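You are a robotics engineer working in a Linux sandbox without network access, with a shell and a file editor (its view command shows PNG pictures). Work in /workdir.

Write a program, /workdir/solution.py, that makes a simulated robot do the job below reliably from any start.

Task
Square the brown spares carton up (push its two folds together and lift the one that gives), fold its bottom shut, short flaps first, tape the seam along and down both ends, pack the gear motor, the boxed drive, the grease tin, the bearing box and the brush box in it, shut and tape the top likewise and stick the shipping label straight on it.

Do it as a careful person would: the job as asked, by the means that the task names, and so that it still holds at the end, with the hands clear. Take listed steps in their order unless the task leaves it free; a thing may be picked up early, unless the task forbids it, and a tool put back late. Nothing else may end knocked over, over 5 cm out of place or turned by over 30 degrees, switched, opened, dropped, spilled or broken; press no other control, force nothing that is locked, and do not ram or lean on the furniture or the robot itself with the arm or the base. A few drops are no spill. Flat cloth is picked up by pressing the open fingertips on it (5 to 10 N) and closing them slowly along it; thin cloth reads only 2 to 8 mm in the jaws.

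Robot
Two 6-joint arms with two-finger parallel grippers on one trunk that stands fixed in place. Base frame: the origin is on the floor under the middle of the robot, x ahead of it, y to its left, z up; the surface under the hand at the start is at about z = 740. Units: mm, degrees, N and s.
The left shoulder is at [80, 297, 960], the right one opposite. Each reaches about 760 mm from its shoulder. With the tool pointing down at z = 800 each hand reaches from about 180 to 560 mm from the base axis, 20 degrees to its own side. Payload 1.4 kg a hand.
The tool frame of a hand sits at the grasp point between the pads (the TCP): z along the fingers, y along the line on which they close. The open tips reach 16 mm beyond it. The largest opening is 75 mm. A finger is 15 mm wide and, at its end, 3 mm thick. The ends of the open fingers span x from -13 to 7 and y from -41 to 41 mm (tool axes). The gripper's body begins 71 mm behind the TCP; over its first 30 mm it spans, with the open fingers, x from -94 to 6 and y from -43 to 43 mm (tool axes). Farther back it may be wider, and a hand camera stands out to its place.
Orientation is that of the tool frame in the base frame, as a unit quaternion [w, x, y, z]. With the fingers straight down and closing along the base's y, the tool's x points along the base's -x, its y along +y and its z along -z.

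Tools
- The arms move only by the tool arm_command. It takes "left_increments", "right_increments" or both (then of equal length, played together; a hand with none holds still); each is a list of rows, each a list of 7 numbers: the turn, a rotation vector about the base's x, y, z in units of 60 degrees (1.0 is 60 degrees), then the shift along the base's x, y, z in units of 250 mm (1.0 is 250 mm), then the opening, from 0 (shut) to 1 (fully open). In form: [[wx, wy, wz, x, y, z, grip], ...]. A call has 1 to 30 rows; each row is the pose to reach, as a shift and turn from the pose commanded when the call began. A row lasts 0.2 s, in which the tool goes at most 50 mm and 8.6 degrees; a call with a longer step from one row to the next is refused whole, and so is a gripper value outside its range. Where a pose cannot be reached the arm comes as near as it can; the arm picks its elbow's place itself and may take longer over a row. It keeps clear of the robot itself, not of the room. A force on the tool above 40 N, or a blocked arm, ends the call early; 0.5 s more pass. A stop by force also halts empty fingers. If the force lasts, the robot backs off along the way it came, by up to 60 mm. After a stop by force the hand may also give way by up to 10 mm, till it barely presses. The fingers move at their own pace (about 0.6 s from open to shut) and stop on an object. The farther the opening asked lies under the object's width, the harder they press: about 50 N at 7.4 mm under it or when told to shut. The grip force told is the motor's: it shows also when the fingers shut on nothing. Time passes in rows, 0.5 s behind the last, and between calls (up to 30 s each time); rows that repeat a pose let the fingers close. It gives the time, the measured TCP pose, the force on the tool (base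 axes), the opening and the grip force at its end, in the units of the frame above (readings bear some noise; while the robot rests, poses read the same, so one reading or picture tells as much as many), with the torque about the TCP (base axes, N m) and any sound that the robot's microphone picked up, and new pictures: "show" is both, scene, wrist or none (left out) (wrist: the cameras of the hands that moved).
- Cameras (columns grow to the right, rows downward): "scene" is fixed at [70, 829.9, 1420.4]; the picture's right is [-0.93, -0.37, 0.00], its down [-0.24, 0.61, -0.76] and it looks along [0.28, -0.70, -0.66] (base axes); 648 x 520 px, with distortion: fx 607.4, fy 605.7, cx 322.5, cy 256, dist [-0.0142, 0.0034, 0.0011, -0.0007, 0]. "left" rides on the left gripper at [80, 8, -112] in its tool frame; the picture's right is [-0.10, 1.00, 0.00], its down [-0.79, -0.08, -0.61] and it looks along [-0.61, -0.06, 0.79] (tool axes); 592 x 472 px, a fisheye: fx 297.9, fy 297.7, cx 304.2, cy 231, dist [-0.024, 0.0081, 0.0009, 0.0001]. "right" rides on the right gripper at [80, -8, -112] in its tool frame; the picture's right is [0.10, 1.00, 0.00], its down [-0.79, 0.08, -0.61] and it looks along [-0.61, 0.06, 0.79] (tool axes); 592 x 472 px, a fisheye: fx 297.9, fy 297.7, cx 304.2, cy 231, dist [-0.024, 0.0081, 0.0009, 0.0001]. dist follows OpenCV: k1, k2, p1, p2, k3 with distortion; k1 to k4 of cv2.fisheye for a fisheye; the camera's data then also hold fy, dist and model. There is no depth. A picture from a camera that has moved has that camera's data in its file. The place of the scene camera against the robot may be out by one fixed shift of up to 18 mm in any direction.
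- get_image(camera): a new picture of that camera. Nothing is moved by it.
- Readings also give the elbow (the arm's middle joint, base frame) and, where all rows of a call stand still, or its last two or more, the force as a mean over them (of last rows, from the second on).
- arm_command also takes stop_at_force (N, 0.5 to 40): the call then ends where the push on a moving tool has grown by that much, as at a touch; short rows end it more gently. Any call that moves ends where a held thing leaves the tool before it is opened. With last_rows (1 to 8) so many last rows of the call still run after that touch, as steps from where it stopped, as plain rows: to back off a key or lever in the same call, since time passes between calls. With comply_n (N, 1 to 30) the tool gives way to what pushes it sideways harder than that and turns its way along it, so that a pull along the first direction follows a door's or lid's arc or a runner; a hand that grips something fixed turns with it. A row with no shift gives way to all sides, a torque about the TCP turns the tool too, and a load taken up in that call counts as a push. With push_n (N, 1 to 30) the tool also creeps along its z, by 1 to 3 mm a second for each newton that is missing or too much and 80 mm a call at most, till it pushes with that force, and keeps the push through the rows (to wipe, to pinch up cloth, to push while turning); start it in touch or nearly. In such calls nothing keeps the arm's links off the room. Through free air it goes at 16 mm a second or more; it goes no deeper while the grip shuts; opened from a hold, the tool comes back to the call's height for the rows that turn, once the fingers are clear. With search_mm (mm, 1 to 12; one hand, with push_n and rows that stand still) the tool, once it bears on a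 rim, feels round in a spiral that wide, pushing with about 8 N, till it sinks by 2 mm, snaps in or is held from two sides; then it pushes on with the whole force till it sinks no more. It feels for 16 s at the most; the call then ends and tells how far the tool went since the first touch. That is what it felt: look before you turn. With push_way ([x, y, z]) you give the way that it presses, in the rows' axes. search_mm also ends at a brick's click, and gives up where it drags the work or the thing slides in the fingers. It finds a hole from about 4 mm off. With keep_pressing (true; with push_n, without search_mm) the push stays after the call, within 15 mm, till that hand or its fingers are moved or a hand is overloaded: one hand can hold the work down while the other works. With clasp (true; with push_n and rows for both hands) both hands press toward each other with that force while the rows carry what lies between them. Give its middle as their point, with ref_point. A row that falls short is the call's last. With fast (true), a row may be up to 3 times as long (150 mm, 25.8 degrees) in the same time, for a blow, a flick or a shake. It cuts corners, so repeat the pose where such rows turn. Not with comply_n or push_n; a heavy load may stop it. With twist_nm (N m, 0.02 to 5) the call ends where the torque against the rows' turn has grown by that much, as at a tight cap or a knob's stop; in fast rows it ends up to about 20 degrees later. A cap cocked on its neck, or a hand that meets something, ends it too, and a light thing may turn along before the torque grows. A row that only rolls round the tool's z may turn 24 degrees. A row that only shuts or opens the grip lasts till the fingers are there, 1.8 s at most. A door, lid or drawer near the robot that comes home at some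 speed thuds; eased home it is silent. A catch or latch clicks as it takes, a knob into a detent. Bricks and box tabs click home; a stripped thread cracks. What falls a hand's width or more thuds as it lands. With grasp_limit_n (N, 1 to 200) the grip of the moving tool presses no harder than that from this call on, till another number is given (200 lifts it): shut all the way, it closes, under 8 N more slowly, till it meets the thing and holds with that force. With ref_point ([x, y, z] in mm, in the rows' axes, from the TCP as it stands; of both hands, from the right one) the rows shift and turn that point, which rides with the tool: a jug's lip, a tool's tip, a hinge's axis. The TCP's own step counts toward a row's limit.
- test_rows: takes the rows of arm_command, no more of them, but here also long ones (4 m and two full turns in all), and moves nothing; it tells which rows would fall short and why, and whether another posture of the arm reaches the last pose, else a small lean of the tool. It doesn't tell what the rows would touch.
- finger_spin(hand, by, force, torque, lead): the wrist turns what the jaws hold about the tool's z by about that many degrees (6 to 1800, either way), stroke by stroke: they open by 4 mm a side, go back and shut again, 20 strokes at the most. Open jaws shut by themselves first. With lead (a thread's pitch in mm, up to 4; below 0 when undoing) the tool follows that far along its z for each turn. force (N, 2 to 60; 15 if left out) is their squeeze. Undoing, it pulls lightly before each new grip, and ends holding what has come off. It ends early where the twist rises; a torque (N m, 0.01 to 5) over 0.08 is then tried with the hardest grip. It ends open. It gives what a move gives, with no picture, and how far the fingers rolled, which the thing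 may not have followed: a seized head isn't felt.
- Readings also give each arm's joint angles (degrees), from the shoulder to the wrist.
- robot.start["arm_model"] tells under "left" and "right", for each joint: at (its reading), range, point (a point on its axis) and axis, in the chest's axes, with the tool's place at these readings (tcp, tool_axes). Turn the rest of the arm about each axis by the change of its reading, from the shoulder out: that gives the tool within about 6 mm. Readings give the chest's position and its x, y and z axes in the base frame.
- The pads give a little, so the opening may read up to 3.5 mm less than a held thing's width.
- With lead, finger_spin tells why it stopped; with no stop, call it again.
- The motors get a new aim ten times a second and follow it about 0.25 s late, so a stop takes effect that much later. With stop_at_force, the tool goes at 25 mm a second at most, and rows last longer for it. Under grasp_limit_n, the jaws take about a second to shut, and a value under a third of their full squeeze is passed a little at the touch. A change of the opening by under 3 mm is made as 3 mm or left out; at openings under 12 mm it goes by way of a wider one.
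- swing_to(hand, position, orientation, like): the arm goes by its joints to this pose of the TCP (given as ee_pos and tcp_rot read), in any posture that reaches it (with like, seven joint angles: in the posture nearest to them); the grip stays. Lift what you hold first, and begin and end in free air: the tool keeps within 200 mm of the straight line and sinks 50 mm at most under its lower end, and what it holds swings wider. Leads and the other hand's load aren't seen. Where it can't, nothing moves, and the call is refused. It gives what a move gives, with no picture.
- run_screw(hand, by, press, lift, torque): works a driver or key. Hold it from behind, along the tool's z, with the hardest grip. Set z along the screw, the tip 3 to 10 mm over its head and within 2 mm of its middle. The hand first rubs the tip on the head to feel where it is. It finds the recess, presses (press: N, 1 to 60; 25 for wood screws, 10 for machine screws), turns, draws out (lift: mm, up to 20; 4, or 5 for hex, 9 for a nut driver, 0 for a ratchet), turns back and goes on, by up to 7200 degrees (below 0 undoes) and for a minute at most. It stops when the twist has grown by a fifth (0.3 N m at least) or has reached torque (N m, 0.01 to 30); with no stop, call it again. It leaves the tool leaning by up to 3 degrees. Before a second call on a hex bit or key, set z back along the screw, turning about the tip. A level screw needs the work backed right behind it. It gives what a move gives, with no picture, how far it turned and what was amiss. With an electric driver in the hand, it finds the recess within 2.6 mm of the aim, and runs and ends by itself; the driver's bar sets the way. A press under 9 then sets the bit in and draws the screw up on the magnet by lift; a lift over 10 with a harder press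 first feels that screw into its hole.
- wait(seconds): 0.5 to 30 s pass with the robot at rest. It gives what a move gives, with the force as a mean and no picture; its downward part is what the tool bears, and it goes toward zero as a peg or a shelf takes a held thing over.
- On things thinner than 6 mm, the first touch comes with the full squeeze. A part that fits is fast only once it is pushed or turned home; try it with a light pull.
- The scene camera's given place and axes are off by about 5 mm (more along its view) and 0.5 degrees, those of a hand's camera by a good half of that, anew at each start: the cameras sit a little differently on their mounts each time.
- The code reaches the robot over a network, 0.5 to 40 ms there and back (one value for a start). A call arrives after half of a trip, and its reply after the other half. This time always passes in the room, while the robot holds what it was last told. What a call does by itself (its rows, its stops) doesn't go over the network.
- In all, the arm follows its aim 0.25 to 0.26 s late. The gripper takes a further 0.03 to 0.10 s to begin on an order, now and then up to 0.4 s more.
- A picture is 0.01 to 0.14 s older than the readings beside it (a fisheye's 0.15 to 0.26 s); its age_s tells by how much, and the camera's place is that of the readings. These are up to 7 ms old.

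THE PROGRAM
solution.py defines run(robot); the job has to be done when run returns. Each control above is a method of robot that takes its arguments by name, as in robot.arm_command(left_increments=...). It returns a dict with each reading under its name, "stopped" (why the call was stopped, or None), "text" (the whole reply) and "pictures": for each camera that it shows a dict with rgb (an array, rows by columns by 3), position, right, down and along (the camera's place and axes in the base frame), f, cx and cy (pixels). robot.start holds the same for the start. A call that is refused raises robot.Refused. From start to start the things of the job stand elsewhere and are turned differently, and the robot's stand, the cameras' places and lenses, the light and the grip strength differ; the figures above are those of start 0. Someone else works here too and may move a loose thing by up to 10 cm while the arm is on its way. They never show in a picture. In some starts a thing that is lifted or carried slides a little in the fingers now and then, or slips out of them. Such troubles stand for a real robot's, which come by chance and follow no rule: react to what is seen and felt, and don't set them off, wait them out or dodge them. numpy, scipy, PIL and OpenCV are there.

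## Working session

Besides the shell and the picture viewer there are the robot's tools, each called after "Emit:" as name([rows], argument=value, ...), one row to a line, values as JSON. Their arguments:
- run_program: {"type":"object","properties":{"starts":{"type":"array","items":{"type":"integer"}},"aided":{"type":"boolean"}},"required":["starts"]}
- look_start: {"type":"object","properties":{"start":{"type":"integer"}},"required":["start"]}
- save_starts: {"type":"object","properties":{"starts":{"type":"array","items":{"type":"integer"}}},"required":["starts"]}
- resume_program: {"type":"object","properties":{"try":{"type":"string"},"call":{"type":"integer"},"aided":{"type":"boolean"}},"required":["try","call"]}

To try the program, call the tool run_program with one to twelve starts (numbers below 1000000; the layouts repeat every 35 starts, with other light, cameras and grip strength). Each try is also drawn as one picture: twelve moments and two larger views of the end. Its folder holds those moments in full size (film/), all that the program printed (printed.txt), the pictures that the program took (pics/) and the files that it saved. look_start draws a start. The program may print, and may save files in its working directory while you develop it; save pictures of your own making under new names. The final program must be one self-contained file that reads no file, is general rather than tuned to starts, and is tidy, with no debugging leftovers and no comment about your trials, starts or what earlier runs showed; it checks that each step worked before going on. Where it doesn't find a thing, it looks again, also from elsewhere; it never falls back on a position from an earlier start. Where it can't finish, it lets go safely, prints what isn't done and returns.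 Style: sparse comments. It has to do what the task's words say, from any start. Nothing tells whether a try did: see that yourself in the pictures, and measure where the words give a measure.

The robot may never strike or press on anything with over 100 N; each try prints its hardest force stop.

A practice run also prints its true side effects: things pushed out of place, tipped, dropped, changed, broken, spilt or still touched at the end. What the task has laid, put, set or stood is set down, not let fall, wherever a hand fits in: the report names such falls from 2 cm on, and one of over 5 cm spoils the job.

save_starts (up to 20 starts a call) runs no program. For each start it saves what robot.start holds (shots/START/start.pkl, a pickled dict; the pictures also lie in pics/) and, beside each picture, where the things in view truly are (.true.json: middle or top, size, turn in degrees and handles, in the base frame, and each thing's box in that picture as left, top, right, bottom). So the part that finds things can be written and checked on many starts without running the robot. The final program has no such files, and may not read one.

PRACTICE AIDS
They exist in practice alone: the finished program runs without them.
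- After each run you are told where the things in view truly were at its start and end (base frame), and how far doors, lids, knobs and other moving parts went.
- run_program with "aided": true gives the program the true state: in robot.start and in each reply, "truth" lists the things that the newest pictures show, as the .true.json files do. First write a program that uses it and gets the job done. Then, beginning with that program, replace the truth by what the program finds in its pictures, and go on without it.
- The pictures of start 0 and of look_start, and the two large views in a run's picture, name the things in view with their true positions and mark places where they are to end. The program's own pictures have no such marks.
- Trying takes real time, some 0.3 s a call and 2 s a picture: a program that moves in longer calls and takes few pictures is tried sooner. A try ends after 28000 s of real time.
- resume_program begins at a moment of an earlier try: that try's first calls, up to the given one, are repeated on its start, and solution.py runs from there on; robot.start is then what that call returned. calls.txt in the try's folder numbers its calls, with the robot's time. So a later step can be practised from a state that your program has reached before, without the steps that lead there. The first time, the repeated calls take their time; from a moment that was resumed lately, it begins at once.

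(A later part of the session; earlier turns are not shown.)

View /workdir/runs/103_start1/film.png

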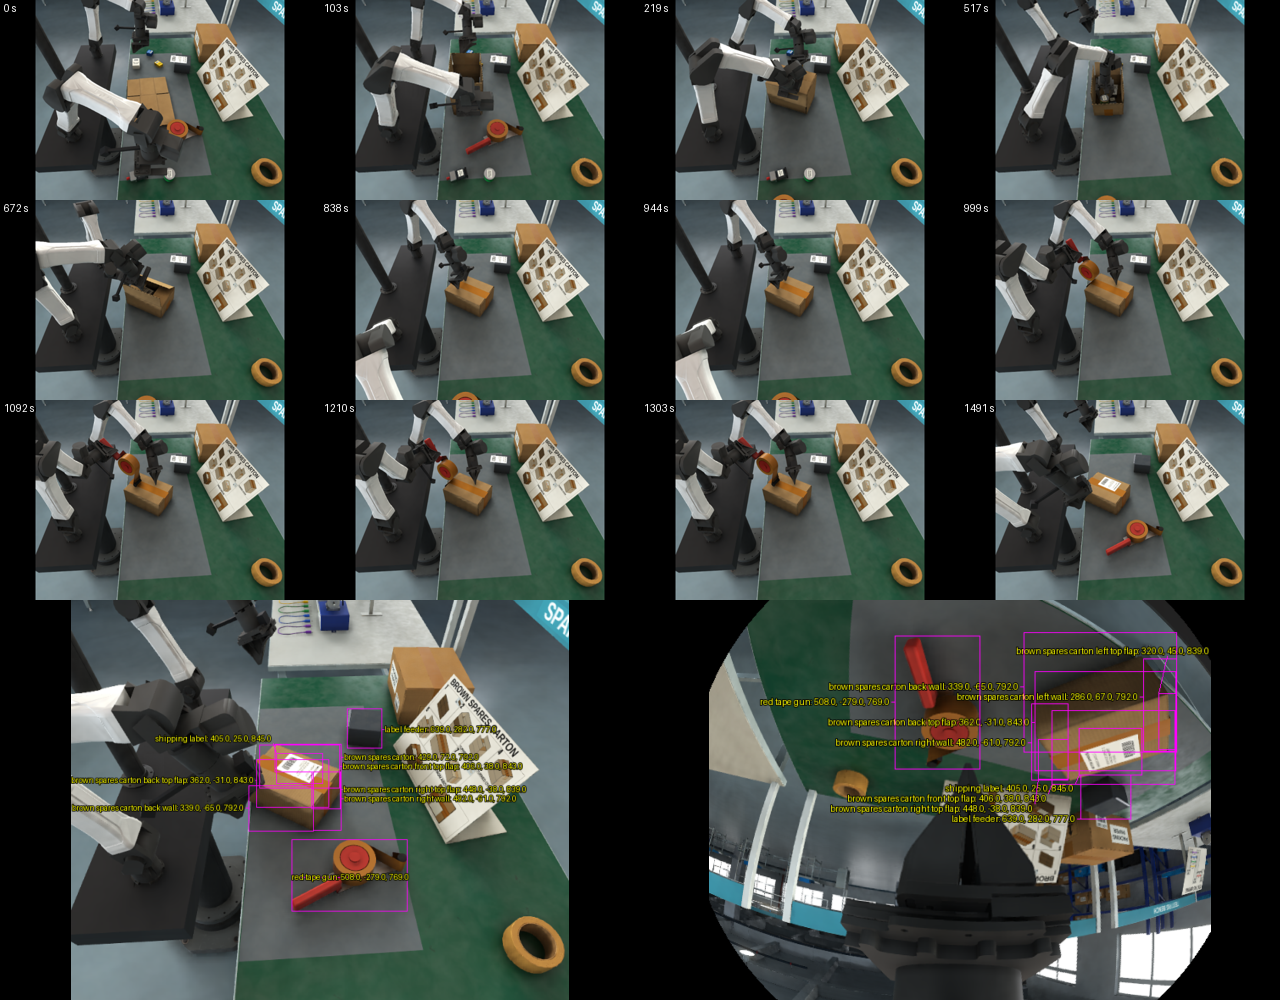

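```bash
cd /workdir; ls; ls runs | tail -20; wc -l src/*.py
```

```text
__pycache__
data
dev
pics
runs
shots
solution.py
src
start0
097_start0
097_start13
097_start2
098_start0
098_start13
098_start2
099_start0
099_start13
099_start2
100_start0
100_start13
101_start0
102_start0
102_start1
102_start13
102_start7
103_start0
103_start1
103_start13
103_start7
   225 src/arms.py
   226 src/core.py
   157 src/dev.py
   319 src/eyes.py
   939 src/job.py
    11 src/mk.py
   143 src/world.py
  2020 total
```

```bash
cd /workdir/src; cat core.py arms.py
```

```text
"""Set up the brown spares carton, tape its bottom, pack it, tape its top and label it."""
import re
from contextlib import suppress
from copy import copy
from functools import partial
from itertools import product

import cv2
import numpy as np
from scipy.linalg import block_diag
from scipy.spatial.transform import Rotation

X, Y, Z = EYE = np.eye(3)
HANDS = ('left', 'right')
SIDE = {'left': 1, 'right': -1}
OTHER = {'left': 'right', 'right': 'left'}
TABLE = 740.0
TIP = 16.0
LIMITS = np.array([[-148, 173], [-88, 118], [24, 175], [-88, 88], [2, 178], [-118, 118]], float)
STIFFNESS = np.array([80, 80, 80, 10, 10, 10.0])  # N m per radian


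class Failed(Exception):
    """A step did not work."""


# Geometry. Most of these functions take whole batches.

def vec(*a):
    return np.stack(np.broadcast_arrays(*a), -1).astype(float)


def dot(a, b):
    return (a * b).sum(-1)


def norm(a):
    return np.sqrt(dot(a, a))


def unit(a):
    return a / np.maximum(norm(a), 1e-9)[..., None]


def sin(deg):
    return np.sin(np.radians(deg))


def cos(deg):
    return np.cos(np.radians(deg))


def heading(deg):
    return vec(cos(deg), sin(deg), 0)


def azimuth(a):
    return np.degrees(np.arctan2(a[..., 1], a[..., 0]))


def wrap(deg, period=360):
    return (deg + period / 2) % period - period / 2


def rot(axis, deg):
    w = unit(axis) * np.radians(deg)[..., None]
    return Rotation.from_rotvec(w.reshape(-1, 3)).as_matrix().reshape(*w.shape, 3)


def turn_between(A, B):
    """The rotation vector, in degrees, that takes A to B."""
    return Rotation.from_matrix(B @ np.swapaxes(A, -1, -2)).as_rotvec(degrees=True)


def apply(R, a):
    return dot(R, np.asarray(a)[..., None, :])


def frame(z, x):
    """Tool axes with the fingers along z and the camera's side toward x."""
    z = unit(z)
    x = unit(x - dot(x, z)[..., None] * z)
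    x, z = np.broadcast_arrays(x, z)
    return np.stack([x, np.cross(z, x), z], -1)


def aimed(az, tilt, roll=0):
    """Fingers leaning from straight down toward az; with no roll the camera is underneath."""
    return rot(Z, az) @ rot(-Y, tilt) @ frame(-Z, -X) @ rot(Z, roll)


def search(score, lo, hi, size=240, rounds=7, first=None):
    """Maximises a batched score within bounds."""
    rng = np.random.default_rng(1)
    lo, hi = np.asarray(lo, float), np.asarray(hi, float)
    x = rng.uniform(lo, hi, (3 * size, len(lo)))
    if first is not None:
        x = np.vstack([first, x])
    s = score(x)
    for k in range(rounds):
        best = np.argsort(-s)[:size // 12]
        step = (hi - lo) * .1 * .04 ** (k / rounds)
        new = np.clip(x[rng.choice(best, size)] + step * rng.normal(size=(size, len(lo))), lo, hi)
        x, s = np.vstack([x[best], new]), np.concatenate([s[best], score(new)])
    return x[np.argmax(s)], s.max()


# The arms' kinematics and shape.

def joint_room(q):
    return np.minimum((q - LIMITS[:, 0]) * (1, 1, .5, 1, 1, 1), LIMITS[:, 1] - q).min(-1)


def joints_for(hand, p, R):
    """Joint angles for a tool pose, and the degrees left to the nearest stop (below 0: out of reach)."""
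    s, x, z = SIDE[hand], R[..., 0], R[..., 2]
    w = p - 166.3 * z - 44 * x - vec(60, 300 * s, 960)
    az = azimuth(w)
    e = heading(az)
    pitch = wrap(np.degrees(np.arctan2(dot(z, e), z[..., 2])) - 135) + 135
    r, h = dot(w, e) - 20 - 74 * sin(pitch), w[..., 2] - 74 * cos(pitch)
    c = (r * r + h * h - 264 ** 2 - 252.25 ** 2) / (2 * 264 * 252.25)
    bend = np.degrees(np.arccos(np.clip(c, -1, 1)))
    q2 = np.degrees(np.arctan2(r, h) - np.arctan2(252.25 * sin(bend), 264 + 252.25 * cos(bend)))
    out = np.degrees(np.arcsin(np.clip(dot(z, heading(az + 90)), -1, 1)))
    x0 = cos(pitch)[..., None] * e - sin(pitch)[..., None] * Z
    roll = np.degrees(np.arctan2(dot(x, np.cross(z, x0)), dot(x, x0)))
    q = vec(-s * az, q2, bend + 13.76, pitch - q2 - bend - 13.76, 90 + s * out, -s * roll)
    return q, joint_room(q) - 100 * np.maximum(c - 1, 0)


def chain(hand, q):
    """Tool pose, and the six joints' points and axes, at the joint angles q."""
    s = SIDE[hand]
    q1, q2, q3, q4, q5, q6 = np.moveaxis(q, -1, 0)[..., None]
    e, n = heading(-s * q1[..., 0]), heading(90 - s * q1[..., 0])

    def way(t):
        return sin(t) * e + cos(t) * Z

    pitch = q2 + q3 + q4
    base = vec(60, 300 * s, 960) + 0 * e
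    shoulder = base + 20 * e
    elbow = shoulder + 264 * way(q2)
    wrist = elbow + 252.25 * way(q2 + q3 - 13.76)
    w, x0 = wrist + 74 * way(pitch), way(pitch + 90)
    z = sin(q5) * way(pitch) - s * cos(q5) * n
    R = frame(z, cos(q6) * x0 - s * sin(q6) * np.cross(z, x0))
    points = np.stack([base, shoulder, elbow, wrist, w, w], -2)
    return w + 44 * R[..., 0] + 166.3 * z, R, points, np.stack([-s * Z + 0 * e, n, n, n, -s * x0, -s * z], -2)


def pressing(hand, p, R, *loads):
    """The pose to command so that the soft arm rests at (p, R) while it exerts the loads (force, point)."""
    q, room = joints_for(hand, p, R)
    if room < -5:
        return p, R
    points, axes = chain(hand, q)[2:]
    torque = sum(dot(axes, np.cross(at - points, force)) for force, at in loads) / 1000
    return chain(hand, q + np.degrees(torque / STIFFNESS))[:2]


PALM = np.array([(x, y, -77, 12) for x in (-84, -57, -30, -3) for y in (-33, -11, 11, 33)]
                + [(-44, 0, z, 31) for z in (-110, -140, -170)] + [(-80, 0, -96, 15), (91, -8, -124, 22), (91, 8, -124, 22)]
                + [(x, 0, -122, 12) for x in (0, 22, 44, 66)], float)
FINGER = np.array([(x, r, z, r) for z, r, xs in ((14, 2, (-6, 5)), (2, 3.5, (-17, -7, 4)), (-12, 6, (-28, -14, 1)),
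                                                 (-28, 8, (-42, -22, -1)), (-48, 11, (-80, -55, -30, -4))) for x in xs], float)


def hand_balls(opening, fingers=True):
    """The gripper as balls (x, y, z, radius) in the tool's axes."""
    one = FINGER + (0, opening / 2, 0, 0)
    return np.vstack([one, one * (1, -1, 1, 1), PALM]) if fingers else PALM


def arm_balls(hand, q, balls):
    """Centres and radii of the given balls, which ride on the tool, and of those of the arm."""
    p, R, at, axes = chain(hand, q)
    up = -SIDE[hand] * axes[..., 4, :]
    shoulder, elbow, wrist, w = (at[..., k, :] for k in (1, 2, 3, 4))
    links = [(w + t * up, 31) for t in (15, -15, -45, -70)] + [(wrist + t * axes[..., 3, :], 33) for t in (-15, 15)]
    links += [(wrist + t * (elbow - wrist), 37) for t in np.linspace(.15, 1, 6)]
    links += [(elbow + t * (shoulder - elbow), 42) for t in (.2, .4, .6)]
    centres = np.concatenate([p[..., None, :] + balls[:, :3] @ np.swapaxes(R, -1, -2), np.stack([c for c, _ in links], -2)], -2)
    return centres, np.concatenate([balls[:, 3], [r for _, r in links]])


def block(centre, az, size):
    """An upright box on the table, as middle, axes and half sizes."""
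    return vec(centre[0], centre[1], TABLE + size[2] / 2), rot(Z, az), np.array(size) / 2


def gaps(centres, radii, boxes):
    """The distance from each ball to the nearest box."""
    flat = centres.reshape(-1, 3).astype(np.float32)
    least = np.full(len(flat), 999, np.float32)
    for middle, axes, half in boxes:
        d = np.abs(np.float32(axes.T) @ flat.T - np.float32(middle @ axes)[:, None]) - np.float32(half)[:, None]
        least = np.minimum(least, np.sqrt((np.maximum(d, 0) ** 2).sum(0)) + np.minimum(d.max(0), 0))
    return least.reshape(centres.shape[:-1]) - radii


def link_box(a, b, r):
    return (a + b) / 2, frame(b - a, X if abs(unit(b - a)[0]) < .9 else Y), vec(r, r, norm(b - a) / 2 + r / 2)


def arm_boxes(hand, p, R, opening):
    at, axes = chain(hand, joints_for(hand, p, R)[0])[2:]
    up = -SIDE[hand] * axes[4]
    parts = [((x, s * (opening / 2 + y), z), (dx, y, dz)) for s in (1, -1)
             for x, y, z, dx, dz in ((-5, 3.5, 7, 12, 9), (-15, 7, -12, 22, 10), (-40, 13, -46, 47, 24))]
    parts += [((-44, 0, -78), (51, 45, 10)), ((-44, 0, -140), (30, 30, 56)), ((46, 0, -124), (62, 24, 18))]
    return [(p + R @ vec(*c), R, vec(*half)) for c, half in parts] + [
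        link_box(at[4] + 15 * up, at[4] - 74 * up, 34), link_box(at[2], at[3], 36), link_box(at[1], at[2], 40)]


TOP = (vec(400, 0, TABLE - 200), EYE, vec(1500, 1500, 200))
TRUNK = [(vec(60, 300 * s, 850), EYE, vec(50, 50, 115)) for s in (1, -1)] + [
    (vec(-80, 0, 1100), EYE, vec(55, 50, 400)), (vec(0, 0, 750), EYE, vec(162, 460, 112))]


def ease(hand, p, R, balls, boxes, joints=True):
    """How well poses can be taken: the least of the joints' room in degrees and the clearance in millimetres."""
    q, room = joints_for(hand, p, R)
    clear = gaps(*arm_balls(hand, q, balls), boxes).min(-1)
    return np.minimum(room, clear) if joints else clear


CAMERA = {h: vec(80, 8 * SIDE[h], -112) for h in HANDS}


def tipped(point, R, grip=0):
    """The waypoint that puts the fingertips at a point."""
    return point - TIP * R[..., 2], R, grip


def pushing(hand, point, R, force, grip=0):
    return (*pressing(hand, *tipped(point, R)[:2], (force, point)), grip)


def between(A, B, f):
    w = turn_between(A, B)
    return rot(w, f * norm(w)) @ A


class Calibration:
    """By how much each arm's six joints and its camera's place are off their readings, as learnt from views of the carton."""
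    WOBBLE = vec(.8, .8, .8, 3.5, 3.5, 3.5)  # what is left over in a single posture: turn and shift

    def __init__(self):
        self.offsets = np.zeros((2, 9))
        self.doubt = np.diag(np.tile((1.5, 1.2, 1.2, 2, 2, 2.2, 2, 2, 2), 2) ** 2)

    def true(self, hand, p, R):
        return chain(hand, joints_for(hand, p, R)[0] + self.offsets[HANDS.index(hand), :6])[:2]

    def command(self, hand, p, R, grip):
        q = joints_for(hand, p, R)[0] - self.offsets[HANDS.index(hand), :6]
        return *chain(hand, np.clip(q, *LIMITS.T))[:2], grip

    def placed(self, shot, hand, read):
        """A picture with its camera's true place, and how an error in the offsets would turn and shift the hand."""
        i = HANDS.index(hand)
        p, R, points, axes = chain(hand, joints_for(hand, *read)[0] + self.offsets[i, :6])
        slopes, turn = np.zeros((6, 2, 9)), R @ read[1].T
        slopes[:, i] = np.block([[axes.T, 0 * R], [np.radians(np.cross(axes, p - points).T), R]])
        return dict(shot, position=p + turn @ (shot['position'] - read[0]) + R @ self.offsets[i, 6:], pivot=p, slopes=slopes.reshape(6, -1),
                    axes=turn @ np.column_stack([shot['right'], shot['down'], shot['along']]), calibration=self)

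    def expected(self, views):
        """The covariance of the views' errors."""
        slopes = np.vstack([view.shot['slopes'] for view in views])
        return slopes @ self.doubt @ slopes.T + np.diag(np.tile(self.WOBBLE, len(views)) ** 2)

    def learn(self, fit):
        before, after = self.expected(fit.views), np.linalg.inv(fit.certainty)[fit.count:, fit.count:]
        gain = self.doubt @ np.vstack([view.shot['slopes'] for view in fit.views]).T @ np.linalg.inv(before)
        self.offsets = self.offsets + (gain @ fit.errors.ravel()).reshape(2, 9)
        self.doubt = self.doubt - gain @ (before - after) @ gain.T + .01 * np.eye(18)


class Arms:
    """Moves the arms through waypoints (place, axes, grip) and keeps their readings."""

    def __init__(self, robot):
        self.robot, self.read, self.calibration = robot, dict(robot.start), Calibration()
        self.sent = {h: (*self.reading(h), min(1, self.opening(h) / 75)) for h in HANDS}

    def reading(self, hand):
        R = Rotation.from_quat(np.roll(self.read[hand + '_tcp_rot'], -1)).as_matrix()
        return np.array(self.read[hand + '_ee_pos'], float), R

    def pose(self, hand):
        return self.calibration.true(hand, *self.reading(hand))

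    def aim(self, hand):
        p, R, grip = self.sent[hand]
        return *self.calibration.true(hand, p, R), grip

    def tip(self, hand):
        p, R = self.pose(hand)
        return p + TIP * R[:, 2]

    def off(self, hand):
        return norm(self.pose(hand)[0] - self.aim(hand)[0])

    def opening(self, hand):
        return self.read[hand + '_opening']

    def ask(self, control, **args):
        try:
            reply = getattr(self.robot, control)(**args)
        except self.robot.Refused as refusal:
            raise Failed(str(refusal)) from refusal
        self.read.update(reply)
        return reply

    def picture(self, hand):
        shot = self.ask('get_image', camera=hand)['pictures'][hand]
        return dict(self.calibration.placed(shot, hand, self.reading(hand)), hand=hand, poses={h: (*self.pose(h), self.opening(h)) for h in HANDS})

    def rows(self, ways, speed, turn):
        rows = {h: [self.sent[h]] for h in ways}
        for i in range(max(map(len, ways.values()))):
            legs = {h: (rows[h][-1], self.calibration.command(h, *way[min(i, len(way) - 1)])) for h, way in ways.items()}
            need = max(max(norm(b[0] - a[0]) / speed, norm(turn_between(a[1], b[1])) / turn) for a, b in legs.values())
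            n = max(1, int(np.ceil(need * 5 - 1e-6)))
            for h, (a, b) in legs.items():
                rows[h] += [(a[0] + (b[0] - a[0]) * k / n, between(a[1], b[1], k / n), b[2]) for k in range(1, n + 1)]
        return {h: r[1:] for h, r in rows.items()}

    def move(self, ways, speed=120, turn=35, hold=0, **options):
        """Plays a list of waypoints for each named hand."""
        rows = {h: r + r[-1:] * hold for h, r in self.rows(ways, speed, turn).items()}
        for i in range(0, len(next(iter(rows.values()))), 30):
            args = {h + '_increments': [[*map(float, turn_between(self.sent[h][1], R) / 60), *map(float, (p - self.sent[h][0]) / 250), float(grip)]
                                        for p, R, grip in r[i:i + 30]] for h, r in rows.items()}
            reply = self.ask('arm_command', **args, **options)
            short = [h for h in rows if any(key.startswith(h + ' hand out of reach') for key in reply)]
            for h, r in rows.items():
                self.sent[h] = r[i:i + 30][-1]
                if reply['stopped'] or h in short:
                    self.sent[h] = (*self.reading(h), self.sent[h][2])
            lost = re.search(r'row (\d+) \((\w+) hand\): the held thing left', reply['stopped'] or '')
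            if lost and self.sent[lost[2]][2] > 0:  # open jaws hold nothing that could be lost
                rest = {h: [(*self.calibration.true(h, p, R), grip) for p, R, grip in r[i + int(lost[1]) - 1:]] for h, r in rows.items()}
                return self.move(rest, speed, turn, **options)
            if reply['stopped'] or short:
                raise Failed(reply['stopped'] or 'the %s hand fell short' % short[0])

    def both(self, pairs, **how):
        return self.move(dict(zip(HANDS, zip(*pairs))), **how)

    def lag(self, hand, most):
        """By how much the joints trail their command, as far as a force of `most` explains it."""
        q = joints_for(hand, *self.pose(hand))[0]
        lag = joints_for(hand, *self.aim(hand)[:2])[0] - q
        points, axes = chain(hand, q)[2:]
        give = np.cross(axes, self.tip(hand) - points) / 1000 / STIFFNESS[:, None]
        force = np.linalg.lstsq(give, np.radians(lag), rcond=None)[0]
        return lag * min(1, most / max(norm(force), 1e-6))

    def track(self, goals, within=4, tries=3, most=16, speed=60):
        """Takes hands to waypoints against a load, leading each by what it lags. Tells how far off they stay."""
        for _ in range(tries):
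            self.move({h: [(*chain(h, joints_for(h, p, R)[0] + self.lag(h, most))[:2], grip)] for h, (p, R, grip) in goals.items()}, speed=speed)
            off = max(norm(self.tip(h) - p - TIP * R[:, 2]) for h, (p, R, _) in goals.items())
            if off < within:
                break
        return off

    def grip(self, hand, grip, hold=2, **options):
        self.move({hand: [(*self.aim(hand)[:2], grip)]}, hold=hold, **options)
        return self.opening(hand)

    def shift(self, hand, by, **how):
        p, R, grip = self.aim(hand)
        self.move({hand: [(p + by, R, grip)]}, **how)

    def route(self, hand, goal, balls, boxes):
        """Joint angles along a clear way to the goal."""
        a, b = joints_for(hand, *self.aim(hand)[:2])[0], joints_for(hand, *goal[:2])[0]
        t = np.linspace(0, 1, 25)
        bumps = np.stack([np.interp(t, (0, .2, .8, 1), y) for y in ((0, 1, 0, 0), (0, 0, 1, 0))], 1)

        def joints(x):
            return a + t[:, None] * (b - a) + bumps @ x.reshape(-1, 2, 6)

        ends = gaps(*arm_balls(hand, np.stack([a, b]), balls), boxes).min(-1) - 2
        wanted = np.minimum(35, np.minimum(ends[0] + 120 * t, ends[1] + 120 * (1 - t)))

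        def lack(q):
            room, clear = joint_room(q), gaps(*arm_balls(hand, q, balls), boxes).min(-1)
            return np.maximum(np.maximum(wanted - clear, 4 * (min(3, room[0, 0], room[0, -1]) - room)), 0).max(-1)

        def score(x):
            q = joints(x)
            return -lack(q) - .03 * norm(np.diff(q, axis=1) * (3, 3, 3, 1.5, 1.5, .7)).sum(-1)

        x = np.zeros(12)
        if lack(joints(x))[0] > 3:
            span = np.tile((25, 45, 45, 40, 30, 40), 2)
            x = search(score, -span, span, size=96, rounds=8, first=x)[0]
            if lack(joints(x))[0] > 25:
                raise Failed('no clear way for the %s hand' % hand)
        return joints(x)[0]

    def travel(self, goals, boxes, loads=None, speed=220):
        """Takes hands through free air to their waypoints, together where they stay well apart."""
        ways = {}
        for hand, goal in goals.items():
            other = OTHER[hand]
            p, R, grip = goals[other] if other in ways else self.aim(other)
            balls = hand_balls(75 * max(goal[2], self.aim(hand)[2]))
            balls = np.vstack([balls, loads[hand]]) if loads and hand in loads else balls
            q = self.route(hand, goal, balls, [TOP] + TRUNK + boxes + arm_boxes(other, p, R, 75 * grip))
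            ways[hand] = q, balls
        if len(ways) == 2:
            (a, ra), (b, rb) = (arm_balls(h, *ways[h]) for h in HANDS)
            if (norm(a[:, :, None] - b[:, None]) - ra[:, None] - rb).min() > 40:
                return self.follow({h: w[0] for h, w in ways.items()}, goals, speed)
        for hand, (q, _) in ways.items():
            self.follow({hand: q}, goals, speed)

    def follow(self, joints, goals, speed):
        t = np.linspace(0, 24, 241)
        poses = {h: chain(h, np.stack([np.interp(t, range(25), j) for j in q.T], 1))[:2] for h, q in joints.items()}
        time = np.max([np.maximum(norm(np.diff(p, axis=0)) / speed, norm(turn_between(R[:-1], R[1:])) / 39) for p, R in poses.values()], 0)
        time = np.concatenate([[0], np.cumsum(time)])
        at = np.searchsorted(time, np.linspace(0, time[-1], int(time[-1] * 5) + 2)[1:-1])
        self.move({h: [(p[i], R[i], goals[h][2]) for i in at] + [goals[h]] for h, (p, R) in poses.items()}, speed=245, turn=42)

    def viewpoint(self, hand, target, boxes, az, tilt, far, other=None, grip=0):
        """A waypoint whose camera sees the target from about that direction and distance."""
        p, R, g = other or self.aim(OTHER[hand])
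        boxes = [TOP] + TRUNK + boxes + arm_boxes(OTHER[hand], p, R, 75 * g)
        now = joints_for(hand, *self.aim(hand)[:2])[0]

        def poses(x):
            V = aimed(az + x[:, 0], tilt + x[:, 1], x[:, 2])
            R = V @ rot(Y, 19)
            return target - (far + x[:, 3:]) * V[..., 2] - apply(R, CAMERA[hand]), R

        def score(x):
            q, room = joints_for(hand, *poses(x))
            clear = gaps(*arm_balls(hand, q, hand_balls(75 * grip)), boxes).min(-1)
            cost = .1 * np.abs(x[:, 0]) + .3 * np.abs(x[:, 1]) + .05 * np.abs(x[:, 3]) + .05 * np.abs(q - now).max(-1)
            return 3 * np.minimum(np.minimum(room - 5, clear - 35), 0) - cost

        p, R = poses(search(score, (-60, -20, -180, -100), (60, 20, 180, 100), size=120)[0][None])
        return p[0], R[0], grip
```

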